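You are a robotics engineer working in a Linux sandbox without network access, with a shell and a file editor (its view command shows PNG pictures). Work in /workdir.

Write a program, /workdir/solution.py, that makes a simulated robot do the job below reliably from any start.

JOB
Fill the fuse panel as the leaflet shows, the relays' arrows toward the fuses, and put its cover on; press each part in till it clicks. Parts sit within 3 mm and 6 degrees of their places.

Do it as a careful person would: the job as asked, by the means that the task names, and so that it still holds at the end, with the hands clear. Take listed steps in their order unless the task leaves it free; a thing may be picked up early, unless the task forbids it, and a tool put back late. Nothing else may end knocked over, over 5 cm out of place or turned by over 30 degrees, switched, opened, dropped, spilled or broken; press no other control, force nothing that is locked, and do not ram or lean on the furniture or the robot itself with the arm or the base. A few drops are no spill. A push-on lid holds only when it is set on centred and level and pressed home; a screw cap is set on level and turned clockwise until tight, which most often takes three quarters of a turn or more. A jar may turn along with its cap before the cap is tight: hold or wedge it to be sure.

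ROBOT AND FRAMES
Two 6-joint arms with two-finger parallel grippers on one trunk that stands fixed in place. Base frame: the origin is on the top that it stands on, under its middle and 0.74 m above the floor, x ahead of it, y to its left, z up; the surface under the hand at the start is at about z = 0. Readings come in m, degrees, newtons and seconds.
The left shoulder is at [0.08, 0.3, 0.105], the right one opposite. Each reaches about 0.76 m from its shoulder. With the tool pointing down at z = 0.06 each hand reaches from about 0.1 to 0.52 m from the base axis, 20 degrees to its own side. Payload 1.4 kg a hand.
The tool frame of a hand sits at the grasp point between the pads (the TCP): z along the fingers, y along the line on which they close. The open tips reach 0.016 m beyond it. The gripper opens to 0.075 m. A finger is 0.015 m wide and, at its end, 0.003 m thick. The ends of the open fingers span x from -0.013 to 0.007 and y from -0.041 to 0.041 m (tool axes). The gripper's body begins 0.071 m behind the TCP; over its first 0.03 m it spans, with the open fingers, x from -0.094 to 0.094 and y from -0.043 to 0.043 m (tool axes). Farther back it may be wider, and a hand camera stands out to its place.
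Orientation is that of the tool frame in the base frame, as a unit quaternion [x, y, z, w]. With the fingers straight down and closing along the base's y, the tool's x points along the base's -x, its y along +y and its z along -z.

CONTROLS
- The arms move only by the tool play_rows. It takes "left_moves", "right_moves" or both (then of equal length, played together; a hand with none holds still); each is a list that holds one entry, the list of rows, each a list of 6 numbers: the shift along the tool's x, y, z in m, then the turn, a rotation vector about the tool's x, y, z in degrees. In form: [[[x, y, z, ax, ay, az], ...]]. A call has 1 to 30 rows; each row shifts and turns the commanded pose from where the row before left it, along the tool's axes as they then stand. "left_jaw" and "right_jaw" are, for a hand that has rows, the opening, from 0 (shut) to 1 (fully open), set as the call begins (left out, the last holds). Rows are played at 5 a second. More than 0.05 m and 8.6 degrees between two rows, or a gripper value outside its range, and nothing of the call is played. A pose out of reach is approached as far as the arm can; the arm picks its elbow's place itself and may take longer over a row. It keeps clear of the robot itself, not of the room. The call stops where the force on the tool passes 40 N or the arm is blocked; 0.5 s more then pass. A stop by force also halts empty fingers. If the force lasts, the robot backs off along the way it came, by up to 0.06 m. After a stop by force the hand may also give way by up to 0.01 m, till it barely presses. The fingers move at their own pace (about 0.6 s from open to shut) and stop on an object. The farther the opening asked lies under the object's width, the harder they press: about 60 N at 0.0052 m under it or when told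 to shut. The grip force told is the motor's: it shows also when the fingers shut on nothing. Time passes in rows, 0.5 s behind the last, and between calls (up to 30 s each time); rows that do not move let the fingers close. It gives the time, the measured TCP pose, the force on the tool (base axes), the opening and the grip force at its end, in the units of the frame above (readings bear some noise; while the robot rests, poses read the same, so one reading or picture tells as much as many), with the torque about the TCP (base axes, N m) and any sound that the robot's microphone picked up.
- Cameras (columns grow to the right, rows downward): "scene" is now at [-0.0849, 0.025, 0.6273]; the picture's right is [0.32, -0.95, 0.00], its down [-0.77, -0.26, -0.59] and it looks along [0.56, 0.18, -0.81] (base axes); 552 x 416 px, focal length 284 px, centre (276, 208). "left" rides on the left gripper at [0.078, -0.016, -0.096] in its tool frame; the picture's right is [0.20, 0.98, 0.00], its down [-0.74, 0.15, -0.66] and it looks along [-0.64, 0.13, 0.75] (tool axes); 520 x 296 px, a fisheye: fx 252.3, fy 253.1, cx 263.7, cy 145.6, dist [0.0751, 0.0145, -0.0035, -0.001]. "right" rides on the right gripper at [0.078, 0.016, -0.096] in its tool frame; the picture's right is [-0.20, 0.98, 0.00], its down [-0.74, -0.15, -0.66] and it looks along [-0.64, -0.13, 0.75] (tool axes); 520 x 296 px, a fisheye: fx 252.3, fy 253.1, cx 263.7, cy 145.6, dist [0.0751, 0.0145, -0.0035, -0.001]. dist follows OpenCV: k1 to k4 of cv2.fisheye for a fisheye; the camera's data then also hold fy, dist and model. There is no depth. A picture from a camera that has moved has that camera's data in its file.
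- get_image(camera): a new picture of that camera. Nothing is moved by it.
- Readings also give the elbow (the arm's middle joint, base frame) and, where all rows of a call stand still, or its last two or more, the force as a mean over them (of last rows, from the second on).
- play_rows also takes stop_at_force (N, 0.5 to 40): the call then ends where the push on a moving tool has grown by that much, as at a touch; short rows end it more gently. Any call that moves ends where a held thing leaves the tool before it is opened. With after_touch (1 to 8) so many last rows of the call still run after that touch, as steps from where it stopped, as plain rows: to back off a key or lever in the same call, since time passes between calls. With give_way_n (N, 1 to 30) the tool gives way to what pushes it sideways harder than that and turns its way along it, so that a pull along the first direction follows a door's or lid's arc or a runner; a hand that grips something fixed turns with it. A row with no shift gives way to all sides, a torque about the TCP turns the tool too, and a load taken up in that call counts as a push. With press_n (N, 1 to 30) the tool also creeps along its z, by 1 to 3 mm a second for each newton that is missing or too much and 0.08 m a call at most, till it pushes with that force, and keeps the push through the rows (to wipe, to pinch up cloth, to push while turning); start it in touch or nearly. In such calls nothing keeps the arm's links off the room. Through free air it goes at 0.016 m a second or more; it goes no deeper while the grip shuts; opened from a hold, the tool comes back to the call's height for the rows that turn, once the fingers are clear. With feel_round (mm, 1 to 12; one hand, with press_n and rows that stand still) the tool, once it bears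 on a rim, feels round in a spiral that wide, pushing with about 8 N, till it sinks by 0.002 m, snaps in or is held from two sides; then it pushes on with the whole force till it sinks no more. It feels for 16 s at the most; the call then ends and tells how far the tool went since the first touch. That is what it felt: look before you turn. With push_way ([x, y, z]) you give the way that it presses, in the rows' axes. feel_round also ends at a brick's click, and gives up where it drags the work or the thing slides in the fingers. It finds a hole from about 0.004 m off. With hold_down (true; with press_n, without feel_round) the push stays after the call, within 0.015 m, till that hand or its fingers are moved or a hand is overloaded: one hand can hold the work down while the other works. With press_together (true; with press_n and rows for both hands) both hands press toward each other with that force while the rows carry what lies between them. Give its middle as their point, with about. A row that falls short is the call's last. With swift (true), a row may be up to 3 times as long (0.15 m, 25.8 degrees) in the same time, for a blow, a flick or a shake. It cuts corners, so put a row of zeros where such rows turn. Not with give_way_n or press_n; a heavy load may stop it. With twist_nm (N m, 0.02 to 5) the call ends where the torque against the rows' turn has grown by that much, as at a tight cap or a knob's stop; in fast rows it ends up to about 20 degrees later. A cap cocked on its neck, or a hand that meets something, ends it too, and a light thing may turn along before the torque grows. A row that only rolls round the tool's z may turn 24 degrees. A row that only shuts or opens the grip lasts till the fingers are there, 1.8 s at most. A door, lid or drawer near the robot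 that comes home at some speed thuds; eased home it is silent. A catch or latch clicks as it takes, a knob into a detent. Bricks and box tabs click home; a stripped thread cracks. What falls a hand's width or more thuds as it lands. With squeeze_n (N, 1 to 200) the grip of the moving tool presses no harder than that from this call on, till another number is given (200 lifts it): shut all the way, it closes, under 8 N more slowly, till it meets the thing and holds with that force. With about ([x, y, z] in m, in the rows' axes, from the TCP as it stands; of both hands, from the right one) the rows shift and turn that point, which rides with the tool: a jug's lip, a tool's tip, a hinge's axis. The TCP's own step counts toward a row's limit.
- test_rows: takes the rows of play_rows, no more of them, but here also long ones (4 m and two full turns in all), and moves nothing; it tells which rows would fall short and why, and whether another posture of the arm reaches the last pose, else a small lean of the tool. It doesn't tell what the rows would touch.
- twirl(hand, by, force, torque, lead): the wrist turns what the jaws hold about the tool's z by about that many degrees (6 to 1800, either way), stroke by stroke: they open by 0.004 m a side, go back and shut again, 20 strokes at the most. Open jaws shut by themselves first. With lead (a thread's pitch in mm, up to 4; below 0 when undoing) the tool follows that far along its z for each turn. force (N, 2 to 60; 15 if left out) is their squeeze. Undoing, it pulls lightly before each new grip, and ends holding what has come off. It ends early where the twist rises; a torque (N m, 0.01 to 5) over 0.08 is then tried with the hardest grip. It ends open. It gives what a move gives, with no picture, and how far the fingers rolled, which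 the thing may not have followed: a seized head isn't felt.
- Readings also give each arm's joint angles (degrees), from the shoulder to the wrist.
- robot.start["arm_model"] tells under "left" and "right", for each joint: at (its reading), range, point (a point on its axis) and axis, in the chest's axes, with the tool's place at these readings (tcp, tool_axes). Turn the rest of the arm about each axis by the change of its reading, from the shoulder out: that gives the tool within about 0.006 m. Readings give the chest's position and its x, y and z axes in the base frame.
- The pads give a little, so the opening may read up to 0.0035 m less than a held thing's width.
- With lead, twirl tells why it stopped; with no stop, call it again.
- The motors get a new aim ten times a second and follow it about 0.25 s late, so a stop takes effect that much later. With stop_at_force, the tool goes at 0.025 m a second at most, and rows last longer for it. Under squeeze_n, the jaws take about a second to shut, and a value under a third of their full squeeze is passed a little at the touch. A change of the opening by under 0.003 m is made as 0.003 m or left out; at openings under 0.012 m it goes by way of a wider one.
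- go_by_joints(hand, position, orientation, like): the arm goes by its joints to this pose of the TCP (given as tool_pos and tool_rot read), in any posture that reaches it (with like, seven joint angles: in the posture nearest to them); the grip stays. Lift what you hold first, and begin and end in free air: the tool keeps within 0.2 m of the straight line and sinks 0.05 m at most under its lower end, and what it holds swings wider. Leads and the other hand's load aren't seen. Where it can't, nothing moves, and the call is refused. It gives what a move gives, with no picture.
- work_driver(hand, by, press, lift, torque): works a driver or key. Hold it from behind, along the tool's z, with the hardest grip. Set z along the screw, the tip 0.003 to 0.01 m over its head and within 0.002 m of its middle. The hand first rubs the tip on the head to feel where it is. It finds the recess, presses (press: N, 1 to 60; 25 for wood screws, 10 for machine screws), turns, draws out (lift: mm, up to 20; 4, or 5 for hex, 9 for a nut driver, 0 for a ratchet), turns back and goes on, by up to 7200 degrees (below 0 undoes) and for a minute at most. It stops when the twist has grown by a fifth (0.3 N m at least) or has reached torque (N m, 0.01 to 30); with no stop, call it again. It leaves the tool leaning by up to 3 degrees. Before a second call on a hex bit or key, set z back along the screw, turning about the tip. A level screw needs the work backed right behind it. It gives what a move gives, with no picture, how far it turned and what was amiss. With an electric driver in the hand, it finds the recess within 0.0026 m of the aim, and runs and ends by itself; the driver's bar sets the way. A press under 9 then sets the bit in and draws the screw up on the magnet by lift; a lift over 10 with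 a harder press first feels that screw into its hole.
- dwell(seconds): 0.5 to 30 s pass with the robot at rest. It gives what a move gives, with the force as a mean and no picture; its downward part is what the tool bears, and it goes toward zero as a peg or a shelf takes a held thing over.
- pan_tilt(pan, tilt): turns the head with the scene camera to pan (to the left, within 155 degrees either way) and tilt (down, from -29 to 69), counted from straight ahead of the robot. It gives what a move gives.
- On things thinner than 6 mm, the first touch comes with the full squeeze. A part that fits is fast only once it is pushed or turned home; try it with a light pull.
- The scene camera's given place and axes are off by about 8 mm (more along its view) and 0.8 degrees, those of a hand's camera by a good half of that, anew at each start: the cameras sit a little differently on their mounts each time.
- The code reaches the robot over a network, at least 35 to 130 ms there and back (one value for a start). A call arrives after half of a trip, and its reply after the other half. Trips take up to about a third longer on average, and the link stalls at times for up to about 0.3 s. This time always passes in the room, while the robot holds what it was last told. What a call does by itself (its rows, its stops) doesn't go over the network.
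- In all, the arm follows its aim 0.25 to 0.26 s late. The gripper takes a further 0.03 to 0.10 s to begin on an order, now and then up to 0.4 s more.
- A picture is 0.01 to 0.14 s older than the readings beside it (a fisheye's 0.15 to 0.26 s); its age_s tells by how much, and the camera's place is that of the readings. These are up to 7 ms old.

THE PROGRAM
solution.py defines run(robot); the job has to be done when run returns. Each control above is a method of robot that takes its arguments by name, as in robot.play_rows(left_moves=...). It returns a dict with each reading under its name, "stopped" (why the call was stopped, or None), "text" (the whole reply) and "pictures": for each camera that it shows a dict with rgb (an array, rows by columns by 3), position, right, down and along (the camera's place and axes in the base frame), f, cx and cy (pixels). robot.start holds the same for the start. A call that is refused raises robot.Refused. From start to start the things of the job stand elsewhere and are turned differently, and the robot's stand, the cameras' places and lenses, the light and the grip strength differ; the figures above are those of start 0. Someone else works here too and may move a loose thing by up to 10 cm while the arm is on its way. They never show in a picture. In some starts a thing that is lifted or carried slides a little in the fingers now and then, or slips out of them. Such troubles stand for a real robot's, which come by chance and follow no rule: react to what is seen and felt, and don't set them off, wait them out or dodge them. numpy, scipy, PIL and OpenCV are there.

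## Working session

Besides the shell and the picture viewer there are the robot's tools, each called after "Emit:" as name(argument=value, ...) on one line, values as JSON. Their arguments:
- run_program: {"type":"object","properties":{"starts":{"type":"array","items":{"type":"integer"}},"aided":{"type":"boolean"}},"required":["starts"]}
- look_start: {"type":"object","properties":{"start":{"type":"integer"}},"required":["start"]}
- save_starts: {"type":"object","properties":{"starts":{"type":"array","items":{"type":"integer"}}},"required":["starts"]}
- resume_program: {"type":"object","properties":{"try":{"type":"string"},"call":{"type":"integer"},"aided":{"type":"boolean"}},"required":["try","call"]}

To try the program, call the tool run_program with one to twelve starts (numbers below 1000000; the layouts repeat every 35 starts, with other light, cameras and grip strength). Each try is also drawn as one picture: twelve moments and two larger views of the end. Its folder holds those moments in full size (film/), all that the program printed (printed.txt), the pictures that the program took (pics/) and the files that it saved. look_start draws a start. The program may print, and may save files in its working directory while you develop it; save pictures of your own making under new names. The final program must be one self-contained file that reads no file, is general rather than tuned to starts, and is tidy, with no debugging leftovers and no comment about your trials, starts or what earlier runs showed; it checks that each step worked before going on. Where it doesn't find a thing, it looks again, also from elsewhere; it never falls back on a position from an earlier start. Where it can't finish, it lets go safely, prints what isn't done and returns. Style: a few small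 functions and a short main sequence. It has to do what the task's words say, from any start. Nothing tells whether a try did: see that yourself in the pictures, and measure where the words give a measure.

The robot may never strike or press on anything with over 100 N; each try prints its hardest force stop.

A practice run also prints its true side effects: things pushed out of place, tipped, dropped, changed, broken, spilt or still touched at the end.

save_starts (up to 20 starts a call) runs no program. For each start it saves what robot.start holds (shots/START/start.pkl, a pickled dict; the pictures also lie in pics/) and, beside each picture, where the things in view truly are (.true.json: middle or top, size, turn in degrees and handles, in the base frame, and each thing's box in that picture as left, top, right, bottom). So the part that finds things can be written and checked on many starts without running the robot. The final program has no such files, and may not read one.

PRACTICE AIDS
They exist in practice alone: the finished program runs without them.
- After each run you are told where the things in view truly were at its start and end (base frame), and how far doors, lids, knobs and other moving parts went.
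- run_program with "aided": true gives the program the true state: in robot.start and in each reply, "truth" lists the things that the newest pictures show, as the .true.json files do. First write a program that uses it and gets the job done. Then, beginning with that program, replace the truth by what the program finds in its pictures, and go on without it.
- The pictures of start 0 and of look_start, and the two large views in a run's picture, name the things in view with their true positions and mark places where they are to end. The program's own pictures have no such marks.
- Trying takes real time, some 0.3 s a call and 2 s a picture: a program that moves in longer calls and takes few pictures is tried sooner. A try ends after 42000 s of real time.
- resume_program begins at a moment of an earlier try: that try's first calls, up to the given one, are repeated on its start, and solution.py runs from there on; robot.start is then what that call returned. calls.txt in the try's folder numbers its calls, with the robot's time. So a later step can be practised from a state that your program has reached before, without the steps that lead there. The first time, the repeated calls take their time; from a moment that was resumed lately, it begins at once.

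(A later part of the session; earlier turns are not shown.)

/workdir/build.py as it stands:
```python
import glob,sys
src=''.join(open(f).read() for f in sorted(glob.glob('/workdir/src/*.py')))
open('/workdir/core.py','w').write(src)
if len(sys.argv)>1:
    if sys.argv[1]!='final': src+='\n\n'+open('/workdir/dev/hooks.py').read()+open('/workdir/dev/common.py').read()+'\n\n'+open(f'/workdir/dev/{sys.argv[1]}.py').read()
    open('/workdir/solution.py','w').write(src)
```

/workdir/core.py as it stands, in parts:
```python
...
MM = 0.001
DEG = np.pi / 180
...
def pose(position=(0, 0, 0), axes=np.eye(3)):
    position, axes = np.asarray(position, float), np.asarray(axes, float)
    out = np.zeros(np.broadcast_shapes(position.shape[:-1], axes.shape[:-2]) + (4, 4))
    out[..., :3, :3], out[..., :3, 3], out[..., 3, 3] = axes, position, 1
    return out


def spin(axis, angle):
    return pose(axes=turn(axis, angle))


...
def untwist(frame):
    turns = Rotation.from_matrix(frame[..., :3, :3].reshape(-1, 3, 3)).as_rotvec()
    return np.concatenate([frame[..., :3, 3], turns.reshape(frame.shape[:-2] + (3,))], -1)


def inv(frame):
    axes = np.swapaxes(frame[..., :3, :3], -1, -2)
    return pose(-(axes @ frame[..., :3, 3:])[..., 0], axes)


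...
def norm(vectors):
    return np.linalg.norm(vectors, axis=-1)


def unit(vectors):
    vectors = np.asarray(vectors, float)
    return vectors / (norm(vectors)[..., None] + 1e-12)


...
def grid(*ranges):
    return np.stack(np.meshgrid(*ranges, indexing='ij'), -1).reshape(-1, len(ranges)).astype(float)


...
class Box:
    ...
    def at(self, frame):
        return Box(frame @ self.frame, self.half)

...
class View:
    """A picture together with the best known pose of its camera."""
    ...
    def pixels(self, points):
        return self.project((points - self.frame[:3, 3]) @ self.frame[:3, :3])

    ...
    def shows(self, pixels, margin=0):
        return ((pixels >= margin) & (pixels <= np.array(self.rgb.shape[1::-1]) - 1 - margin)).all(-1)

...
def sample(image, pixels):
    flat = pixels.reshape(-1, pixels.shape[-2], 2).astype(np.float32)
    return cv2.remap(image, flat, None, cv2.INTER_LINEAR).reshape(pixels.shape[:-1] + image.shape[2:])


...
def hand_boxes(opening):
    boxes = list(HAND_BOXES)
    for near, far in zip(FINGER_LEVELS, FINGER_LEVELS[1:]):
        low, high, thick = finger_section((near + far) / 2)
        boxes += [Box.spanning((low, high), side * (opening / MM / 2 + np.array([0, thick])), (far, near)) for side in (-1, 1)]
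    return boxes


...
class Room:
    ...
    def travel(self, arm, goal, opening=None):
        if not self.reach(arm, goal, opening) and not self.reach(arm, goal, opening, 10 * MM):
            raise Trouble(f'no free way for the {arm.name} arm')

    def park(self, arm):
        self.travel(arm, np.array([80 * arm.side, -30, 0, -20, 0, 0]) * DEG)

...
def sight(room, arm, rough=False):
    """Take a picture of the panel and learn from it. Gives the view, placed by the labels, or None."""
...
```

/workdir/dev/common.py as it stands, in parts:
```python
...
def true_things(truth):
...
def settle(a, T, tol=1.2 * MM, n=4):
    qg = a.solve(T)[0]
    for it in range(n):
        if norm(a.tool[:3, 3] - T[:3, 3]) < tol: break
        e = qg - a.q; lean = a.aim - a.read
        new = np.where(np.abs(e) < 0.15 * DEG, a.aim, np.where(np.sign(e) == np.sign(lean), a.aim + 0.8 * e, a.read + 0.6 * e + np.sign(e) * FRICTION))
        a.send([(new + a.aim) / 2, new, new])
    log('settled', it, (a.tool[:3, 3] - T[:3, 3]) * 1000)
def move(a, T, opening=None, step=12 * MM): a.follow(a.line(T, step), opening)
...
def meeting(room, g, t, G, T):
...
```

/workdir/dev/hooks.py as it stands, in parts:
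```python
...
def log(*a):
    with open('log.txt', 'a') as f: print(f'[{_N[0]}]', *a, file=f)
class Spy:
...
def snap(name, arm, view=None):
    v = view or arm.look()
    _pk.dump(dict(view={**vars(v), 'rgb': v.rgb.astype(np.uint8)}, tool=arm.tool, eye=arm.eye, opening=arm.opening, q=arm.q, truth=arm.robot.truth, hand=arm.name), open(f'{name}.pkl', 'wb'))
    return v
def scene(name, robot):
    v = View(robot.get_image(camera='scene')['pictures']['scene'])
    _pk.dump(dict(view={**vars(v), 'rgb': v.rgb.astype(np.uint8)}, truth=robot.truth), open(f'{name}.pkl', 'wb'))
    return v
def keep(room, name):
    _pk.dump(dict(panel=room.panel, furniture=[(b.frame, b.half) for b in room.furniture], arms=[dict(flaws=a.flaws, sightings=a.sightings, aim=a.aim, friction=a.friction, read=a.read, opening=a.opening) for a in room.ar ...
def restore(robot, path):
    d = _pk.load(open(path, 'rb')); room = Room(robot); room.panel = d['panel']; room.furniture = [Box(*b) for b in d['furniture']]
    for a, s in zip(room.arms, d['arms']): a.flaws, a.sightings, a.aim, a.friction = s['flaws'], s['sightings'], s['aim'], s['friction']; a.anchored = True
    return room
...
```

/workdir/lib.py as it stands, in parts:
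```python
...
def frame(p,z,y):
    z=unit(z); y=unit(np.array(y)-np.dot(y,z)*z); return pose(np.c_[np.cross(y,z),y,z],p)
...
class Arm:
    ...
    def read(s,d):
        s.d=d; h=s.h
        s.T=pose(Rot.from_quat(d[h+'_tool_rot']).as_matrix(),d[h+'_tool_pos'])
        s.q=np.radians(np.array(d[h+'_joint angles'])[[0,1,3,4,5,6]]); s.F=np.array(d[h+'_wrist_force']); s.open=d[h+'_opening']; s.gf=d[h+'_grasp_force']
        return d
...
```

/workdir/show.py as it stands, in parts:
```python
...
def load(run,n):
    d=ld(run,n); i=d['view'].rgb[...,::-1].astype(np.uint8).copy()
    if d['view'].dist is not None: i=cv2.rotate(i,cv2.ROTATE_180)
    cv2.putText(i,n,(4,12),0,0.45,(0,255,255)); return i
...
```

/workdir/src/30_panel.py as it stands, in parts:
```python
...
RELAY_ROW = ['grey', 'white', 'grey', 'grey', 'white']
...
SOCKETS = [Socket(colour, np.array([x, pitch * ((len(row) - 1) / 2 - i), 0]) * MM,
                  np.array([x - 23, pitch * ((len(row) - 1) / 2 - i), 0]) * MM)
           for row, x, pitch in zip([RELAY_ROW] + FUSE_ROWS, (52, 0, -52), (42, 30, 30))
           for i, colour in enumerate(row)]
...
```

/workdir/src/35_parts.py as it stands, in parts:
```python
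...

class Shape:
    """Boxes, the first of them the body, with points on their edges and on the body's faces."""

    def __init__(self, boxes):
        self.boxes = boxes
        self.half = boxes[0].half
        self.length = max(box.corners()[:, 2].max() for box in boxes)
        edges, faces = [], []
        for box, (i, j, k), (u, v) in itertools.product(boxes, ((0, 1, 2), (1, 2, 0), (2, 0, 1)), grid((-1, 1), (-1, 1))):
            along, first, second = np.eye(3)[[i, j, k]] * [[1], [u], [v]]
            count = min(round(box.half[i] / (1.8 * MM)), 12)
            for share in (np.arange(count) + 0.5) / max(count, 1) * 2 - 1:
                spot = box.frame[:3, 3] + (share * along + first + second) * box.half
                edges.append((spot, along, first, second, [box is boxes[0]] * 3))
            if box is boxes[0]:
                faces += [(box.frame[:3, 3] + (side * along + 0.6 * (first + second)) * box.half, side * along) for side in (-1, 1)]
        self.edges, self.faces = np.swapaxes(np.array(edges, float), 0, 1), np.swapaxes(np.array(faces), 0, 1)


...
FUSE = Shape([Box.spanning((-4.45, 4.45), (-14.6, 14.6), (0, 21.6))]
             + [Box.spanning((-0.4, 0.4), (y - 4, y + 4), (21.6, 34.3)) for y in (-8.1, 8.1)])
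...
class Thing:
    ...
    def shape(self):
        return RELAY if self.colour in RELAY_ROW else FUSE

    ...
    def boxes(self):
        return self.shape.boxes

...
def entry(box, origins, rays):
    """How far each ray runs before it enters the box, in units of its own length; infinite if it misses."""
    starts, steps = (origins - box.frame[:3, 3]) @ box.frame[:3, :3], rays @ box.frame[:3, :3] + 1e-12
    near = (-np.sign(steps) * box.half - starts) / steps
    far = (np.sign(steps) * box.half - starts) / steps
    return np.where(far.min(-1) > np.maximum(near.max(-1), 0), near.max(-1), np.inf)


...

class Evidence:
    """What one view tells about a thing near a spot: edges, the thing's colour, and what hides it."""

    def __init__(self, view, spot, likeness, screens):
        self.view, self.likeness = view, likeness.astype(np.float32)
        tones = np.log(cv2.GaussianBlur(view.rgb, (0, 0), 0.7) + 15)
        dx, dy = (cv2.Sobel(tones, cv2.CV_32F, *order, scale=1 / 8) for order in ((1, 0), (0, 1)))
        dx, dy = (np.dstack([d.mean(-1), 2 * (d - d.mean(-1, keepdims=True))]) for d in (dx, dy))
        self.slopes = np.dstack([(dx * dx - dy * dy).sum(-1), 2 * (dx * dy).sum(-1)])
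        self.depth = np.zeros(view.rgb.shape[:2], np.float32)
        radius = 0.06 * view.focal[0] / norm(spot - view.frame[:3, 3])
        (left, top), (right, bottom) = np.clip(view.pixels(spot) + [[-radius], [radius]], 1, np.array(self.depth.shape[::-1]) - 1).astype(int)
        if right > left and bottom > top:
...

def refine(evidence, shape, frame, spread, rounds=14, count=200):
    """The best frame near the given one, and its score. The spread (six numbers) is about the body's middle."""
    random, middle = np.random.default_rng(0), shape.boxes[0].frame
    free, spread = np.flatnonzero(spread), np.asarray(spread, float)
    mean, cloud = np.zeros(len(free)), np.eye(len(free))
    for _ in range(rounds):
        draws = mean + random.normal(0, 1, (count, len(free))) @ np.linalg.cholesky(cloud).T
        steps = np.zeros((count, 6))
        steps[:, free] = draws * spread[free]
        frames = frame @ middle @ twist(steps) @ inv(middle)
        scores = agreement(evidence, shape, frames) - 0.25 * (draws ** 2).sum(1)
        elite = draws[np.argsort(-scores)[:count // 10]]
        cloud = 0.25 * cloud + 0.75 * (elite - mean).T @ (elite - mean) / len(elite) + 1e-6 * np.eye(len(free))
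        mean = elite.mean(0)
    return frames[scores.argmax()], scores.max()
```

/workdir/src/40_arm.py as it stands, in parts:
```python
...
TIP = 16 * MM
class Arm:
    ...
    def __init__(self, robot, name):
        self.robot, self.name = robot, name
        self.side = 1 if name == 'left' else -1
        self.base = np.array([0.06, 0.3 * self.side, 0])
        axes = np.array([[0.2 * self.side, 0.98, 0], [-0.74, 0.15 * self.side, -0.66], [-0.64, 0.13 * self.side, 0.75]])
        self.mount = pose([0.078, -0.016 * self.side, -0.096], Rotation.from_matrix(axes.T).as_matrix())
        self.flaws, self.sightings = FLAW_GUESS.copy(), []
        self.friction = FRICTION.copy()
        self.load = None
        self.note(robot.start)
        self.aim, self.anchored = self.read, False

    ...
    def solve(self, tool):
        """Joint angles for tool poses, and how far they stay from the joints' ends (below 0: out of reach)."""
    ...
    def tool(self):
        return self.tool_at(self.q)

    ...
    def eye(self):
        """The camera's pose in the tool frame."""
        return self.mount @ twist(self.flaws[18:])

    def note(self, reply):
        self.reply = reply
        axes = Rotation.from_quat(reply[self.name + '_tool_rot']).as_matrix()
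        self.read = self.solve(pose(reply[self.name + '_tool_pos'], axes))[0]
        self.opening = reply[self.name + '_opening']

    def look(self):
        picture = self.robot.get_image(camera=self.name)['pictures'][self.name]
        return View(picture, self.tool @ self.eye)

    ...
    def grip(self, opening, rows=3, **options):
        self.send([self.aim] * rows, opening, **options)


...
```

```bash
cd /workdir && cat t8.py show.py crop.py ov.py; cat dev/e1.py dev/e2.py dev/e2b.py dev/e3.py dev/e4.py dev/e5.py; ls runs; ls runs/012_start3 runs/013_start3 runs/014_start3
```

```text
from ov import *
import time
np.set_printoptions(precision=1,suppress=True,linewidth=170)
def blue(v): return np.clip((v.rgb[...,2]/(v.rgb[...,0]+10)-1.1)*2,0,1)
def ev(d,spot,others=()): return Evidence(d['view'],spot,blue(d['view']),[b.at(o['tool']) for o in (d,*others) for b in hand_boxes(o['opening'])])
U=np.repeat([MM,DEG],3); ims=[]
d=ld('012','grip'); G=pose([0,0,0.016])@spin(Y,90*DEG)@pose([0,0,-0.013]); F0=d['tool']@inv(G)
for n in ('grip','lift','hr0'):
    d=ld('012',n); F0=d['tool']@inv(G); t=time.time()
    F,s=refine([ev(d,F0[:3,3])],FUSE,F0,np.array([3,1,5,2,6,2])*U); print(n,untwist(inv(F0)@F)/U,s,time.time()-t); ims.append(draw(d['view'],[b.at(F) for b in FUSE.boxes],F[:3,3],50,3))
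g,t=ld('012','hr0'),ld('012','hl0')
F2,s=refine([ev(t,F[:3,3],[g])],FUSE,F,np.array([2,2,2,2,2,2])*U); print('taker view',untwist(inv(F)@F2)/U,s); ims.append(draw(t['view'],[b.at(F2) for b in FUSE.boxes],F[:3,3],50,3))
g,t=ld('012','hr3'),ld('012','hl3'); TT=spin(Z,90*DEG)@pose([0,0,0.009-TIP]); F0=t['tool']@inv(TT)
for E in ([ev(g,F0[:3,3],[t])],[ev(t,F0[:3,3],[g])],[ev(g,F0[:3,3],[t]),ev(t,F0[:3,3],[g])]):
    F,s=refine(E,FUSE,F0,np.array([1,5,6,5,1,1])*U); print('held',untwist(inv(F0)@F)/U,s)
for d in (g,t): ims.append(draw(d['view'],[b.at(F) for b in FUSE.boxes],F[:3,3],50,3))
H=inv(t['tool'])@F
P=pickle.load(open('runs/013_start3/hover.state','rb'))['panel']@pose([0.002,0,0]); S=P@pose(SOCKETS[12].mouth)@spin(Y,180*DEG)@spin(Z,-90*DEG)
for r,n in (('013','i1'),('013','i2'),('014','p0')):
    d=ld(r,n); sight_panel(d['view'],P,False); T=d['view'].frame@inv(d['eye']); print(n,untwist(inv(S)@T@H@pose([0,0,0.0343]))/U)
    if n!='p0': ims.append(draw(d['view'],[b.at(T@H) for b in FUSE.boxes],S[:3,3]+0.015*Z,50,3))
mont(ims,'v/a.png',4,1)
import sys,pickle,cv2,glob,numpy as np
from mont import mont
import core
def ld(run,n):
    d=pickle.load(open(glob.glob(f'/workdir/runs/{run}*/{n}.pkl')[0],'rb'))
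    v=core.View.__new__(core.View); vars(v).update(d['view']); v.rgb=v.rgb.astype(np.float32); d['view']=v; return d
def load(run,n):
    d=ld(run,n); i=d['view'].rgb[...,::-1].astype(np.uint8).copy()
    if d['view'].dist is not None: i=cv2.rotate(i,cv2.ROTATE_180)
    cv2.putText(i,n,(4,12),0,0.45,(0,255,255)); return i
if __name__=='__main__':
    mont([load(sys.argv[2],n) for n in sys.argv[5:]],f'/workdir/v/{sys.argv[1]}.png',int(sys.argv[3]),float(sys.argv[4]))
import sys
from show import *
ims=[]
for n in sys.argv[4:]:
    i=load(sys.argv[1],n)[110:296,150:370].copy(); cv2.putText(i,n,(4,12),0,0.4,(0,255,255)); ims.append(i)
mont(ims,'/workdir/v/a.png',int(sys.argv[2]),float(sys.argv[3]))
from show import *
from core import *
def draw(v,boxes,centre,half=45,s=4,gamma=0.7,cols=None,lines=()):
    c=v.pixels(np.asarray(centre,float)); x0,y0=c-half
    M=np.array([[s,0,-x0*s],[0,s,-y0*s]],float)
    im=cv2.warpAffine(((np.clip(v.rgb,0,255)/255)**gamma*255).astype(np.uint8)[...,::-1].copy(),M,(2*half*s,2*half*s),flags=cv2.INTER_CUBIC)
    for n,b in enumerate(boxes):
        P=(v.pixels(b.corners())-[x0,y0])*s
        for i in range(8):
            for k in (1,2,4):
                if not i&k: cv2.line(im,tuple((P[i]*16).astype(int)),tuple((P[i|k]*16).astype(int)),(cols[n] if cols else (0,255,255)),1,cv2.LINE_AA,4)
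    return cv2.rotate(im,cv2.ROTATE_180) if v.dist is not None else im
def run(robot):
    robot = Spy(robot); room = Room(robot); L, R = room.arms
    v = View(robot.start['pictures']['scene'])
    sc, P, _ = match_labels(v, pose([0.33, 0, PANEL_TOP]), np.array([0.16, 0.32]), np.arange(-12, 13, 2) * DEG)
    room.panel = P; log(sc, P[:3, 3])
    room.furniture += [Box.spanning((200, 400), (-100, 350), (-42, 260)).at(P)]
    for a in room.arms:
        a.jump(np.array([0, -10, -10, 10 - 20, 0, 0]) * DEG)
        room.park(a)
    robot.pan_tilt(pan=0, tilt=58); scene('s0', robot)
    for a in room.arms:
        learn_arm(room, a); log(a.name, len(a.sightings), a.flaws[:6] / DEG, a.eye[:3, 3] * 1000, room.panel[:3, 3] * 1000, robot.t)
        room.park(a)
    keep(room, 'cal')
    data = []
    rng = np.random.default_rng(2)
    a = L
    T0 = pose([0.26, 0.1, 0.1], turn(Z, -45 * DEG) @ np.diag([-1., 1, -1]))
    room.travel(a, a.solve(T0)[0])
    for k in range(14):
        T = pose(rng.normal(0, [3, 3, 3] if k % 2 else [12, 12, 8]) * MM) @ T0
        a.follow(a.line(T)); qg = a.solve(T)[0]
        for it in range(4):
            e = qg - a.q
            log(k, it, ((a.tool[:3, 3] - T[:3, 3]) * 1000).round(1), 'e', e / DEG, 'lean', (a.aim - a.read) / DEG)
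            data.append((a.aim, a.read, a.reply['left_wrist_force'], a.reply['left_torque']))
            if it == 3: break
            lean = a.aim - a.read
            new = np.where(np.abs(e) < 0.08 * DEG, a.aim, np.where(np.sign(e) == np.sign(lean), a.aim + e, a.read + e + np.sign(e) * np.abs(lean).clip(0.7 * FRICTION, 1.3 * FRICTION)))
            a.send([new, new])
    log(a.reply['text'])
    _pk.dump(data, open('data.pkl', 'wb'))
    room.park(a); keep(room, 'end')
def run(robot):
    robot = Spy(robot); room = restore(robot, '/workdir/runs/008_start3/cal.state'); L, R = room.arms
    scene('s0', robot); room.loose = true_things(robot.truth)
    near = lambda x, y: min(room.loose, key=lambda t: norm(t.frame[:2, 3] - [x, y]))
    for nm, th in (('r', near(0.159, -0.207)), ('f', near(0.184, -0.088))):
        c = place(th.frame, [[0, 0, 0.017]])[0]
        Q = room.viewpoints(R, c, (0.12, 0.15), 6000); Q = Q[room.gap(R, Q[:], 0.075) > 0.015]
        d = unit((R.tool_at(Q) @ R.eye)[:, :3, 3] - c) @ th.frame[:3, :3]
        for k, w in enumerate(([-1, 0, 0], [-1, 0, 1], [-1, 1, 0], [-1, 0, -1])):
            any(room.reach(R, q, 0.075) for q in Q[np.argsort(-d @ unit(w))[:5]]); snap(f'{nm}{k}', R)
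    G = pose([0, 0, 0.016]) @ spin(Y, 90 * DEG) @ pose([0, 0, -0.013])
    T = th.frame @ G
    room.travel(R, R.solve(pose([0, 0, 0.04]) @ T)[0], 0.045); snap('pre', R)
    move(R, pose([0, 0, 0.012]) @ T); settle(R, pose([0, 0, 0.012]) @ T); move(R, T, step=4 * MM); st(R, 'down'); snap('down', R)
    R.grip(0, 5); st(R, 'grip'); snap('grip', R)
    room.loose.remove(th); R.load = Thing(th.colour, inv(R.tool) @ th.frame); G = inv(R.load.frame)
    move(R, pose([0, 0, 0.05]) @ T); st(R, 'lift'); snap('lift', R)
    TT = spin(Z, 90 * DEG) @ pose([0, 0, 0.009 - TIP])
    F = meeting(room, R, L, G, TT); log('meet', F)
    room.travel(R, R.solve(F @ G)[0]); st(R, 'offer'); F = R.tool @ R.load.frame
    room.travel(L, L.solve(F @ TT @ pose([0, 0, -0.05]))[0], 0.025); st(L, 'pre'); snap('hl0', L); snap('hr0', R); scene('hs0', robot)
    keep(room, 'offer'); _pk.dump((R.load.frame, F), open('load.pk', 'wb'))
    move(L, F @ TT @ pose([0, 0, -0.016])); settle(L, F @ TT @ pose([0, 0, -0.016])); st(L, 'near'); snap('hl1', L); snap('hr1', R)
    move(L, F @ TT, step=4 * MM); st(L, 'at'); log(L.reply['text'][:300]); snap('hl2', L); snap('hr2', R); scene('hs2', robot)
    L.grip(0, 5); st(L, 'grip'); R.note(L.reply); st(R, 'grip')
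    R.grip(0.045, 3); st(R, 'open'); R.load = None
    move(R, R.tool @ pose([0, 0, -0.05])); snap('hl3', L); snap('hr3', R); L.note(R.reply); st(L, 'has')
    L.load = Thing(th.colour, inv(TT)); room.park(R)
    S = room.panel @ pose(SOCKETS[8].mouth) @ spin(Y, 180 * DEG) @ spin(Z, -90 * DEG)
    T = lambda h: pose([0, 0, 0.034 + h]) @ S @ TT
    room.travel(L, L.solve(T(0.03))[0]); snap('i0', L)
    keep(room, 'hover')
def run(robot):
    robot = Spy(robot); room = restore(robot, '/workdir/runs/008_start3/cal.state'); L, R = room.arms
    scene('s0', robot); room.loose = true_things(robot.truth)
    near = lambda x, y: min(room.loose, key=lambda t: norm(t.frame[:2, 3] - [x, y]))
    for nm, th in (('r', near(0.159, -0.207)), ('f', near(0.184, -0.088))):
        c = place(th.frame, [[0, 0, 0.017]])[0]
        Q = room.viewpoints(R, c, (0.12, 0.15), 6000); Q = Q[room.gap(R, Q[:], 0.075) > 0.012]
        d = unit((R.tool_at(Q) @ R.eye)[:, :3, 3] - c) @ th.frame[:3, :3]
        for k, w in enumerate(([-1, 0, 0], [-1, 0, 1], [-1, 1, 0], [-1, 0, -1])):
            room.travel(R, Q[np.argmax(d @ unit(w))], 0.075); log(R.read / DEG)
    return
    G = pose([0, 0, 0.016]) @ spin(Y, 90 * DEG) @ pose([0, 0, -0.013])
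    T = th.frame @ G
    room.travel(R, R.solve(pose([0, 0, 0.04]) @ T)[0], 0.045); snap('pre', R)
    move(R, pose([0, 0, 0.012]) @ T); settle(R, pose([0, 0, 0.012]) @ T); move(R, T, step=4 * MM); st(R, 'down'); snap('down', R)
    R.grip(0, 5); st(R, 'grip'); snap('grip', R)
    room.loose.remove(th); R.load = Thing(th.colour, inv(R.tool) @ th.frame); G = inv(R.load.frame)
    move(R, pose([0, 0, 0.05]) @ T); st(R, 'lift'); snap('lift', R)
    TT = spin(Z, 90 * DEG) @ pose([0, 0, 0.009 - TIP])
    F = meeting(room, R, L, G, TT); log('meet', F)
    room.travel(R, R.solve(F @ G)[0]); st(R, 'offer'); F = R.tool @ R.load.frame
    room.travel(L, L.solve(F @ TT @ pose([0, 0, -0.05]))[0], 0.025); st(L, 'pre'); snap('hl0', L); snap('hr0', R); scene('hs0', robot)
    keep(room, 'offer'); _pk.dump((R.load.frame, F), open('load.pk', 'wb'))
    move(L, F @ TT @ pose([0, 0, -0.016])); settle(L, F @ TT @ pose([0, 0, -0.016])); st(L, 'near'); snap('hl1', L); snap('hr1', R)
    move(L, F @ TT, step=4 * MM); st(L, 'at'); log(L.reply['text'][:300]); snap('hl2', L); snap('hr2', R); scene('hs2', robot)
    L.grip(0, 5); st(L, 'grip'); R.note(L.reply); st(R, 'grip')
    R.grip(0.045, 3); st(R, 'open'); R.load = None
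    move(R, R.tool @ pose([0, 0, -0.05])); snap('hl3', L); snap('hr3', R); L.note(R.reply); st(L, 'has')
    L.load = Thing(th.colour, inv(TT)); room.park(R)
    S = room.panel @ pose(SOCKETS[8].mouth) @ spin(Y, 180 * DEG) @ spin(Z, -90 * DEG)
    T = lambda h: pose([0, 0, 0.034 + h]) @ S @ TT
    room.travel(L, L.solve(T(0.03))[0]); snap('i0', L)
    keep(room, 'hover')
def probe(robot, a, goal, n=30):
    aims = np.linspace(a.aim, goal, n + 1); T = a.tool_at(aims); rows = untwist(inv(T[:-1]) @ T[1:]); rows[:, 3:] /= DEG
    try: d = robot._r.test_rows(**{a.name + '_moves': [rows.tolist()]})
    except robot.Refused as e: return aims, 'REF ' + str(e), None
    return aims, d['text'], {k: v for k, v in d.items() if k not in ('text', 'truth')}
def run(robot):
    robot = Spy(robot); room = restore(robot, '/workdir/runs/008_start3/cal.state'); L, R = room.arms
    rng = np.random.default_rng(0); out = []
    room.travel(R, np.array([20, 0, 10, -20, 0, 0]) * DEG, 0.03)
    Q = rng.uniform(*JOINT_RANGE, (6000, 6)); Q = Q[(R.solve(R.tool_at(Q))[1] > 0) & (np.abs(R.solve(R.tool_at(Q))[0] - Q).max(1) < 1e-3)]
    T = R.tool_at(Q); H = place(T, hand_points(0.03)); B = arm_balls(R.chain(Q))
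    own = ball_gap(H[:, ::3], 0, B[:, :7], BALL_RADII[:7]); pole = np.minimum(gap_to(POLE, H), gap_to(POLE, B, BALL_RADII)); low = H[..., 2].min(-1)
    for sel in ((own < 0.01) & (low > -0.02), (pole < 0.01) & (low > -0.02), (low < 0) & (low > -0.05) & (own > 0.05)):
        for q in Q[sel][:60]: out.append(('body', L.aim, *probe(robot, R, q)))
    log(len(out), out[0][3:], out[70][3:], out[130][3:])
    G = pose([0, 0, 0.016]) @ spin(Y, 90 * DEG) @ pose([0, 0, -0.013]); TT = spin(Z, 90 * DEG) @ pose([0, 0, 0.009 - TIP])
    F = meeting(room, R, L, G, TT)
    room.travel(R, R.solve(F @ G)[0], 0.029); F = R.tool_at(R.aim) @ inv(G)
    room.travel(L, L.solve(F @ TT @ pose([0, 0, -0.07]))[0], 0.025)
    for k in range(80):
        T = F @ TT @ twist(np.r_[0, 0, 0.03, 0, 0, 0] + (k > 0) * np.r_[rng.normal(0, 0.01 + 0.02 * (k > 40), 3), rng.normal(0, 0.25, 3)])
        q, r = L.solve(T)
        if r > 0: out.append(('hand', R.aim, *probe(robot, L, q)))
        if k == 0: log(out[-1][3:])
    _pk.dump(out, open('probe.pk', 'wb'))
def run(robot):
    robot = Spy(robot); room = restore(robot, '/workdir/runs/008_start3/cal.state'); L, R = room.arms
    L.anchor(); st(L, 'anch')
    TT = spin(Z, 90 * DEG) @ pose([0, 0, 0.009 - TIP]); L.load = Thing('blue', inv(TT))
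    S = room.panel @ pose(SOCKETS[12].mouth) @ spin(Y, 180 * DEG) @ spin(Z, -90 * DEG)
    T = lambda h, dx=0, dy=0: pose([dx, dy, 0.034 + h]) @ S @ TT
    room.travel(L, L.solve(T(0.02))[0]); v = sight(room, L); log('sight', v is not None); snap('i0', L, v)
    keep(room, 'hover')
    def rel(): return (inv(S) @ L.tool @ inv(TT) @ pose([0, 0, 0.034]))[:3, 3][[1, 0, 2]] * 1000
    def show(tag): log(tag, 'blade tip', rel().round(1), 'F', L.reply['left_wrist_force'], 'lean', ((L.aim - L.read) / DEG).round(1), 'op', L.opening)
    for k, (dx, dy) in enumerate([(0, 0), (0, 0.002), (0, -0.002), (0.003, 0), (-0.003, 0), (0, 0.004)]):
        move(L, T(0.004, dx, dy)); settle(L, T(0.004, dx, dy)); show(f'off {dx} {dy}')
        if k == 0: snap('i1', L)
        for h in (-0.004, -0.009, -0.014, -0.019, -0.024):
            move(L, T(h, dx, dy), step=3 * MM); show(h)
            if rel()[2] < -h * 1000 - 6: break
        if k == 0: snap('i2', L)
        move(L, pose([0, 0, 0.025]) @ L.tool)
def run(robot):
    robot = Spy(robot); room = restore(robot, '/workdir/runs/013_start3/hover.state'); L, R = room.arms
    L.aim = L.read + np.array([0.2, 0.9, 1.6, -1.3, -0.5, -0.8]) * DEG
    TT = spin(Z, 90 * DEG) @ pose([0, 0, 0.009 - TIP]); L.load = Thing('blue', inv(TT))
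    S = room.panel @ pose(SOCKETS[12].mouth) @ spin(Y, 180 * DEG) @ spin(Z, -90 * DEG)
    def rel(): return (inv(S) @ L.tool @ inv(TT) @ pose([0, 0, 0.034]))[:3, 3][[1, 0, 2]] * 1000
    def show(tag): log(tag, 'tip', rel().round(1), 'tilt', (untwist(inv(S) @ L.tool @ inv(TT))[3:] / DEG).round(1), 'F', L.reply['left_wrist_force'], 'op', L.opening, robot.t)
    show('start')
    for n in (6, 10, 14, 18, 22, 26, 30):
        L.note(robot.play_rows(left_moves=[[[0] * 6] * 8], press_n=n)); show(n)
    snap('p0', L)
    L.note(robot.play_rows(left_moves=[[[0] * 6] * 4])); show('still')
    L.note(robot.play_rows(left_moves=[[[0] * 6] * 4], left_jaw=0.25)); show('open')
    L.note(robot.play_rows(left_moves=[[[0, 0, -0.01, 0, 0, 0]] * 4])); show('up'); L.load = None
    snap('p1', L); L.anchor(); show('anch')
    Q = room.viewpoints(L, S[:3, 3], (0.13, 0.16), 6000); Q = Q[room.gap(L, Q, 0.075) > 0.03]
    d = unit((L.tool_at(Q) @ L.eye)[:, :3, 3] - S[:3, 3])
    for k, w in enumerate(([0, 0, 1], [-1, 0, 1], [0, 1, 1], [-1, 1, 0.7])):
        any(room.reach(L, q, 0.075) for q in Q[np.argsort(-d @ unit(w))[:5]]); v = sight(room, L); snap(f'v{k}', L, v); log(v is not None)
    keep(room, 'end'); log(room.panel[:3, 3] * 1000, heading(room.panel[:3, 0]) / DEG)
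002_start1
004_start3
005_start3
006_start3
007_start3
007_start32
008_start3
009_start3
010_start3
011_start3
012_start3
013_start3
014_start3
runs/012_start3:
calls.txt
down.pkl
f0.pkl
f1.pkl
f2.pkl
f3.pkl
film
film.png
grip.pkl
hl0.pkl
hl1.pkl
hl2.pkl
hl3.pkl
hr0.pkl
hr1.pkl
hr2.pkl
hr3.pkl
hs0.pkl
hs2.pkl
lift.pkl
load.pk
log.txt
offer.state
pics
pre.pkl
printed.txt
r0.pkl
r1.pkl
r2.pkl
r3.pkl
s0.pkl
solution.py

runs/013_start3:
calls.txt
film
film.png
hover.state
i0.pkl
i1.pkl
i2.pkl
log.txt
pics
printed.txt
solution.py

runs/014_start3:
calls.txt
end.state
film
film.png
log.txt
p0.pkl
p1.pkl
pics
printed.txt
solution.py
v0.pkl
v1.pkl
v2.pkl
v3.pkl
```

View /workdir/start0/pics/000_scene.png

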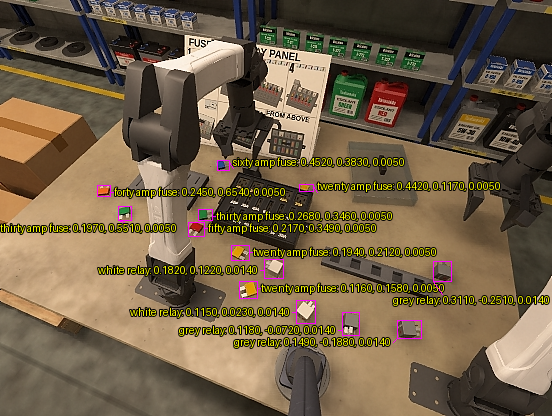

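```bash
cd /workdir && python3 - <<'E'
import re
p='src/35_parts.py'; s=open(p).read()
s=s.replace("""    near = (-np.sign(steps) * box.half - starts) / steps
    far = (np.sign(steps) * box.half - starts) / steps
    return np.where(far.min(-1) > np.maximum(near.max(-1), 0), near.max(-1), np.inf)""","""    near = ((-np.sign(steps) * box.half - starts) / steps).max(-1)
    far = ((np.sign(steps) * box.half - starts) / steps).min(-1)
    return np.where((far > near) & (near > 0), near, np.inf)""")
open(p,'w').write(s)
E
python3 build.py && rm -f v/a.png && python3 t8.py
```

```text
grip [ 0.4 -0.  -6.3 -1.  -2.3  0.3] 33.40105365255143 0.19490647315979004
lift [ 2.4 -0.6 -5.5 -1.4 -3.5 -0.1] 33.573455638143216 0.19078397750854492
hr0 [ 2.6 -0.3 -5.6 -1.2 -3.  -0.7] 37.23696280516357 0.18801331520080566
taker view [-2.8 -0.7  0.1 -0.1  1.4 -0.7] 16.373780723665767
held [ -2.9  -0.1 -12.1  -1.5  -0.4   0.5] 21.003654616257073
held [  0.2   1.5 -11.3  -3.2  -0.8   1.3] 14.974369016040672
held [ 0.  -0.2 -9.7 -1.9  0.1  1.1] 31.793086123284912
i1 [ -0.2   2.3 -13.1  -1.9  -0.    1.1]
i2 [-0.   1.3  6.7 -1.9 -0.   1. ]
p0 [ 0.1  1.4  6.7 -1.2  3.8  0.7]
```

View /workdir/v/a.png

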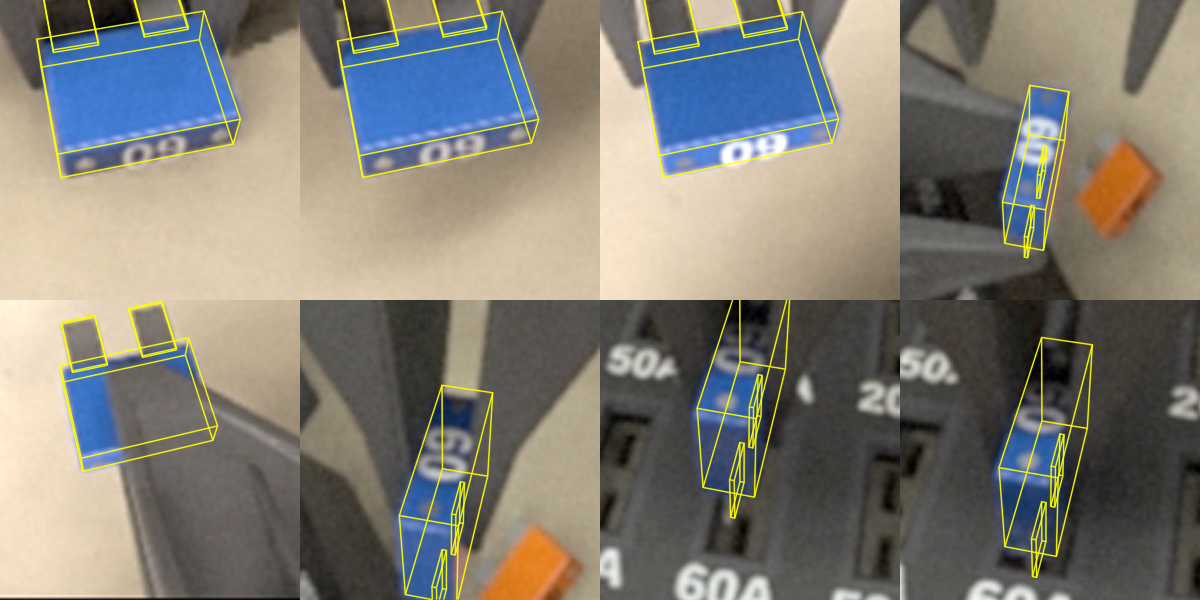

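```bash
cd /workdir && cat t2.py | head -20; python3 - <<'E'
import json
d=json.load(open('shots/3/pics/'+[f for f in __import__('os').listdir('shots/3/pics') if 'scene.true' in f][0]))
print(type(d), len(d))
for t in (d if isinstance(d,list) else d['things']): print(t)
E
ls shots/3 shots/3/pics
```

```text
from core import *
import pickle,json,glob
P=pickle.load(open('panels.pkl','rb'))
def truth(s):
    out={}
    for f in glob.glob(f'shots/{s}/pics/*.true.json'):
        j=json.load(open(f)); j=j if isinstance(j,list) else j.get('things',j)
        for t in j: out[(t['name'],tuple(t['centre']))]=t
    return list(out.values())
if __name__=='__main__':
  print(truth(0)[0])
  for s in range(35):
    T=truth(s); l=[t for t in T if 'leaflet' in t['name']]; c=[t for t in T if 'cover' in t['name']]
    print(s,np.round(P[s][1:3],2),len(T),[(t['centre'],t['yaw'],t['size']) for t in l],[(t['centre'][:2],t['yaw']) for t in c])
<class 'dict'> 2
{'name': 'fifty amp fuse', 'centre': [0.477, 0.153, 0.005], 'size': [0.009, 0.029, 0.034], 'yaw': 30.0, 'tilt': 90, 'foot_top_z': [0.0, 0.009], 'box': [232, 172, 243, 181]}
{'name': 'thirty amp fuse', 'centre': [0.545, 0.377, 0.005], 'size': [0.009, 0.029, 0.034], 'yaw': -72.0, 'tilt': 90, 'foot_top_z': [0.0, 0.009], 'box': [174, 159, 184, 167]}
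{'name': 'twenty amp fuse', 'centre': [0.427, 0.284, 0.005], 'size': [0.009, 0.029, 0.034], 'yaw': -90.0, 'tilt': 90, 'foot_top_z': [0.0, 0.009], 'box': [192, 183, 204, 191]}
{'name': 'sixty amp fuse', 'centre': [0.47, 0.373, 0.005], 'size': [0.009, 0.029, 0.034], 'yaw': 84.0, 'tilt': 90, 'foot_top_z': [0.0, 0.009], 'box': [170, 174, 181, 182]}
{'name': 'forty amp fuse', 'centre': [0.234, 0.184, 0.005], 'size': [0.009, 0.029, 0.034], 'yaw': -134.0, 'tilt': 90, 'foot_top_z': [0.0, 0.009], 'box': [211, 230, 225, 243]}
{'name': 'thirty amp fuse', 'centre': [0.367, 0.133, 0.005], 'size': [0.009, 0.029, 0.034], 'yaw': -170.0, 'tilt': 90, 'foot_top_z': [0.0, 0.009], 'box': [235, 196, 245, 206]}
{'name': 'sixty amp fuse', 'centre': [0.184, -0.088, 0.005], 'size': [0.009, 0.029, 0.034], 'yaw': -21.0, 'tilt': 90, 'foot_top_z': [0.0, 0.009], 'box': [305, 247, 317, 261]}
{'name': 'fifty amp fuse', 'centre': [0.391, 0.455, 0.005], 'size': [0.009, 0.029, 0.034], 'yaw': 164.0, 'tilt': 90, 'foot_top_z': [0.0, 0.009], 'box': [139, 190, 152, 200]}
{'name': 'twenty amp fuse', 'centre': [0.455, 0.21, 0.005], 'size': [0.009, 0.029, 0.034], 'yaw': 88.0, 'tilt': 90, 'foot_top_z': [0.0, 0.009], 'box': [215, 177, 226, 185]}
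{'name': 'forty amp fuse', 'centre': [0.202, 0.021, 0.005], 'size': [0.009, 0.029, 0.034], 'yaw': -86.0, 'tilt': 90, 'foot_top_z': [0.0, 0.009], 'box': [268, 242, 280, 253]}
{'name': 'thirty amp fuse', 'centre': [0.115, 0.018, 0.005], 'size': [0.009, 0.029, 0.034], 'yaw': -164.0, 'tilt': 90, 'foot_top_z': [0.0, 0.009], 'box': [268, 269, 280, 285]}
{'name': 'grey relay', 'centre': [0.159, -0.207, 0.014], 'size': [0.028, 0.028, 0.038], 'yaw': -145.0, 'tilt': 90, 'foot_top_z': [0.0, 0.028], 'box': [347, 251, 364, 268]}
{'name': 'white relay', 'centre': [0.117, -0.045, 0.014], 'size': [0.028, 0.028, 0.038], 'yaw': 45.0, 'tilt': 90, 'foot_top_z': [0.0, 0.028], 'box': [290, 268, 307, 285]}
{'name': 'grey relay', 'centre': [0.395, -0.384, 0.014], 'size': [0.028, 0.028, 0.038], 'yaw': -80.0, 'tilt': 90, 'foot_top_z': [0.0, 0.028], 'box': [388, 187, 403, 199]}
{'name': 'grey relay', 'centre': [0.439, -0.142, 0.014], 'size': [0.028, 0.028, 0.038], 'yaw': 155.0, 'tilt': 90, 'foot_top_z': [0.0, 0.028], 'box': [317, 175, 328, 188]}
{'name': 'white relay', 'centre': [0.299, -0.462, 0.014], 'size': [0.028, 0.028, 0.038], 'yaw': -13.0, 'tilt': 90, 'foot_top_z': [0.0, 0.028]}
shots/3:
pics
start.pkl

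shots/3/pics:
000_left.json
000_left.png
000_left.true.json
000_right.json
000_right.png
000_right.true.json
000_scene.json
000_scene.png
000_scene.true.json
```

```bash
cd /workdir && cat > t9.py <<'E'
from core import *
import pickle,json,glob,collections
np.set_printoptions(precision=2,suppress=True,linewidth=170)
COL = {'twenty': 'yellow', 'thirty': 'green', 'forty': 'orange', 'fifty': 'red', 'sixty': 'blue', 'grey': 'grey', 'white': 'white'}
D=collections.defaultdict(list); tabs=[]
for s in range(40):
    st=pickle.load(open(f'shots/{s}/start.pkl','rb'))
    for cam in ('scene','left','right'):
        v=View(st['pictures'][cam]); j=json.load(open(f'shots/{s}/pics/000_{cam}.true.json'))['things']
        px=v.pixels(grid(np.arange(0.1,0.6,0.01),np.arange(-0.6,0.6,0.01),[0])); px=px[v.shows(px,2)]
        c=sample(v.rgb,px[None])[0]; c=c[(c.mean(1)>np.percentile(c.mean(1),45))&(c.max(1)<250)]; tab=np.median(c,0); tabs.append([*tab,*np.log(tab[[0,2]]/tab[1])])
        for t in j:
            k=COL.get(t['name'].split()[0])
            if k and 'box' in t:
                l,tp,r,b=t['box']; 
                if min(r-l,b-tp)<6: continue
                p=v.rgb[(tp*3+b*2)//5:(tp*2+b*3)//5+1,(l*3+r*2)//5:(l*2+r*3)//5+1].reshape(-1,3)
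                if len(p): D[k].append(np.median(p,0)/tab)
print('table',np.percentile(tabs,[0,5,50,95,100],axis=0))
im=np.full((700,1400,3),40,np.uint8); cc=dict(yellow=(0,255,255),green=(0,255,0),orange=(0,140,255),red=(0,0,255),blue=(255,100,0),grey=(150,150,150),white=(255,255,255))
for k,c in D.items():
    c=np.array(c); l=np.log(c+0.05); f=np.c_[l[:,0]-l[:,1],l[:,2]-l[:,1],c.mean(1)]
    print(k,len(c),np.median(c,0),np.percentile(f,[10,50,90],axis=0).T.ravel())
    for a,b,m in f:
        cv2.circle(im,(int(300+a*200),int(350-b*200)),2,cc[k],-1)
        if k in('grey','white'): cv2.circle(im,(int(900+b*600),int(680-m*400)),2,cc[k],-1)
cv2.drawMarker(im,(300,350),(255,0,255));cv2.drawMarker(im,(900,280),(255,0,255))
cv2.imwrite('v/a.png',cv2.resize(im,None,fx=0.7,fy=0.7,interpolation=cv2.INTER_AREA))
E
rm -f v/a.png; python3 t9.py
```

```text
table [[116.67 107.5   86.36   0.05  -0.34]
 [141.19 125.97  98.91   0.06  -0.3 ]
 [173.12 155.3  121.03   0.12  -0.23]
 [203.8  184.61 145.34   0.18  -0.18]
 [225.88 198.94 161.84   0.2   -0.14]]
red 132 [1.08 0.24 0.26] [0.01 1.39 1.59 0.02 0.08 0.12 0.43 0.52 0.63]
green 192 [0.25 0.91 0.58] [-1.33 -1.13 -0.63 -0.46 -0.41 -0.15  0.46  0.58  0.68]
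yellow 182 [1.29 1.17 0.27] [-0.    0.12  0.16 -2.65 -1.31 -0.13  0.73  0.91  1.1 ]
orange 122 [1.28 0.7  0.29] [ 0.34  0.6   0.68 -1.22 -0.81 -0.36  0.64  0.77  0.88]
blue 127 [0.24 0.54 1.36] [-0.82 -0.7  -0.06  0.13  0.87  0.92  0.52  0.72  0.83]
grey 170 [0.76 0.83 1.  ] [-0.09 -0.08 -0.03  0.07  0.18  0.2   0.52  0.87  1.03]
white 67 [1.29 1.44 1.7 ] [-0.11 -0.07 -0.01  0.07  0.16  0.18  0.56  1.48  1.65]
```

View /workdir/v/a.png

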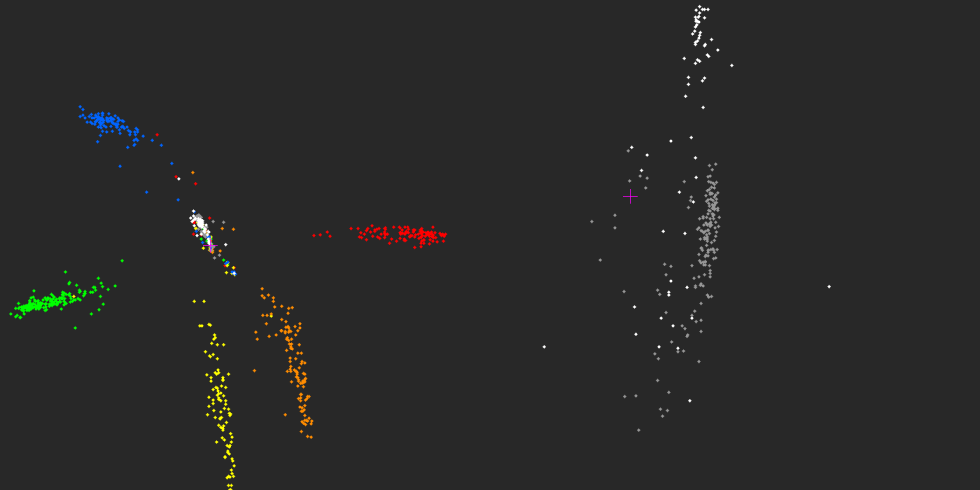

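```bash
cd /workdir && python3 - <<'E'
p='src/35_parts.py'; s=open(p).read()
s=s.replace('''def refine(evidence, shape, frame, spread, rounds=14, count=200):
    """The best frame near the given one, and its score. The spread (six numbers) is about the body's middle."""
    random, middle = np.random.default_rng(0), shape.boxes[0].frame
    free, spread = np.flatnonzero(spread), np.asarray(spread, float)''','''def refine(evidence, shape, frame, spread, axes=np.eye(3), rounds=14, count=200):
    """The best frame near the given one, and its score. The spread is in mm and degrees, along and about the axes."""
    random, middle = np.random.default_rng(0), pose(shape.boxes[0].frame[:3, 3], frame[:3, :3].T @ axes)
    free, spread = np.flatnonzero(spread), np.repeat([MM, DEG], 3) * spread''')
s=s.replace('''class Evidence:
    """What one view tells about a thing near a spot: edges, the thing's colour, and what hides it."""

    def __init__(self, view, spot, likeness, screens):
        self.view, self.likeness = view, likeness.astype(np.float32)''','''def ramp(values, low, high):
    return np.clip((values - low) / (high - low), 0, 1)


def table_colour(view):
    """The colour of the bare table in a view, or None if too little of it shows."""
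    pixels = view.pixels(grid(np.arange(0, 0.55, 0.008), np.arange(-0.6, 0.6, 0.008), [0]))
    colours = sample(view.rgb, pixels[None])[0]
    red, green, blue = np.log(colours + 1).T
    colours = colours[(np.abs(red - green - 0.13) < 0.11) & (np.abs(blue - green + 0.26) < 0.13) & (green > 4) & (red < 5.5)]
    return np.median(colours[colours[:, 1] >= np.median(colours[:, 1])], 0) if len(colours) > 60 else None


def likeness(view, colour):
    """For each pixel, from 0 to 1, how much it looks like the plastic of that colour."""
    tones = cv2.GaussianBlur(view.rgb, (0, 0), 0.8) / view.table * TABLE_TONE
    light = tones.mean(-1)
    chroma = (tones - light[..., None]) / (light[..., None] + 0.03)
    if colour in RELAY_ROW:
        return (1 - ramp(chroma @ unit(TABLE_TONE - TABLE_TONE.mean()), 0.06, 0.12)) * (1 - ramp(norm(chroma), 0.15, 0.3)) * ramp(light, 0.25, 0.5)
    hues = {name: chroma @ unit(tone - np.mean(tone)) for name, tone in TONES.items()}
    return ramp(hues[colour], 0.3, 0.5) * (hues[colour] >= np.max(list(hues.values()), 0))


class Evidence:
    """What one view tells about a thing near a spot: edges, the thing's colour, and what hides it."""

    def __init__(self, view, spot, colour, screens):
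        self.view, self.likeness = view, likeness(view, colour).astype(np.float32)''')
s=s.replace('''class Shape:''','''TABLE_TONE = np.array([1.085, 1, 0.83])
TONES = {'red': (1.17, 0.24, 0.22), 'orange': (1.39, 0.7, 0.24), 'yellow': (1.4, 1.17, 0.22),
         'green': (0.27, 0.91, 0.48), 'blue': (0.26, 0.54, 1.13)}


class Shape:''')
open(p,'w').write(s)
p='src/40_arm.py'; s=open(p).read()
s=s.replace('''        picture = self.robot.get_image(camera=self.name)['pictures'][self.name]
        return View(picture, self.tool @ self.eye)''','''        view = View(self.robot.get_image(camera=self.name)['pictures'][self.name], self.tool @ self.eye)
        self.tables += [colour for colour in [table_colour(view)] if colour is not None]
        view.table = np.median(self.tables[-25:] or [150 * TABLE_TONE], 0)
        return view''')
s=s.replace("        self.load = None\n        self.note(robot.start)","        self.load, self.tables = None, []\n        self.note(robot.start)")
open(p,'w').write(s)
E
cat > dev/e6.py <<'E'
def screens(room): return [b.at(a.tool) for a in room.arms for b in hand_boxes(a.opening)]
def inhand(room, a, cams, spread, tag):
    F = a.tool @ a.load.frame
    ev = [Evidence(snap(f'{tag}{c.name[0]}', c), F[:3, 3], a.load.colour, screens(room)) for c in cams]
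    F2, s = refine(ev, a.load.shape, F, spread, a.tool[:3, :3]); H = inv(a.tool) @ F2
    log('inhand', tag, untwist(inv(a.load.frame) @ H) / np.repeat([MM, DEG], 3), s); a.load.frame = H
def run(robot):
    robot = Spy(robot); room = restore(robot, '/workdir/runs/008_start3/cal.state'); L, R = room.arms; room.panel = room.panel @ pose([0.002, 0, 0])
    scene('s0', robot); room.loose = true_things(robot.truth)
    for t in room.loose: t.frame = pose([-0.006, -0.005, 0.0015]) @ t.frame
    th = min(room.loose, key=lambda t: norm(t.frame[:2, 3] - [0.184, -0.088]))
    G = pose([0, 0, 0.013]) @ spin(Y, 90 * DEG) @ pose([0, 0, -0.013]); T = th.frame @ G
    room.travel(R, R.solve(pose([0, 0, 0.04]) @ T)[0], 0.045); v = snap('pre', R)
    F, s = refine([Evidence(v, th.middle, th.colour, screens(room))], FUSE, th.frame, (4, 4, 0.7, 0, 0, 5)); log('lying', untwist(inv(th.frame) @ F) / np.repeat([MM, DEG], 3), s)
    th.frame = F; T = F @ G
    move(R, pose([0, 0, 0.012]) @ T); settle(R, pose([0, 0, 0.012]) @ T); move(R, T, step=4 * MM); st(R, 'down')
    R.grip(0, 5); st(R, 'grip')
    room.loose.remove(th); R.load = Thing(th.colour, inv(R.tool) @ th.frame); G = inv(R.load.frame)
    move(R, pose([0, 0, 0.05]) @ T); st(R, 'lift')
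    TT = spin(Z, 90 * DEG) @ pose([0, 0, 0.009 - TIP])
    F = meeting(room, R, L, G, TT)
    room.travel(R, R.solve(F @ G)[0]); st(R, 'offer'); F = R.tool @ R.load.frame
    room.travel(L, L.solve(F @ TT @ pose([0, 0, -0.04]))[0], 0.025); R.note(L.reply); inhand(room, R, [R, L], (3, 2, 3, 1.5, 5, 1.5), 'h0'); F = R.tool @ R.load.frame
    move(L, F @ TT @ pose([0, 0, -0.014])); settle(L, F @ TT @ pose([0, 0, -0.014])); move(L, F @ TT, step=4 * MM); st(L, 'at')
    L.grip(0, 5); st(L, 'grip'); R.note(L.reply); st(R, 'grip'); L.load = Thing(th.colour, inv(L.tool) @ R.tool @ R.load.frame)
    R.grip(0.045, 3); st(R, 'open'); R.load = None
    move(R, R.tool @ pose([0, 0, -0.05])); L.note(R.reply); inhand(room, L, [R, L], (2, 1, 2, 1.5, 3, 1.5), 'h1'); log('H', untwist(L.load.frame @ TT) / np.repeat([MM, DEG], 3))
    room.park(R)
    S = room.panel @ pose(SOCKETS[12].mouth) @ spin(Y, 180 * DEG) @ spin(Z, -90 * DEG)
    room.travel(L, L.solve(pose([0, 0, 0.0343 + 0.02]) @ S @ inv(L.load.frame))[0]); v = sight(room, L); log('sight', v is not None)
    keep(room, 'hover'); _pk.dump(L.load.frame, open('load.pk', 'wb'))
    inhand(room, L, [L], (2, 1, 2, 1.5, 3, 1.5), 'h2')
E
python3 build.py e6
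```

```text
(no output)
```

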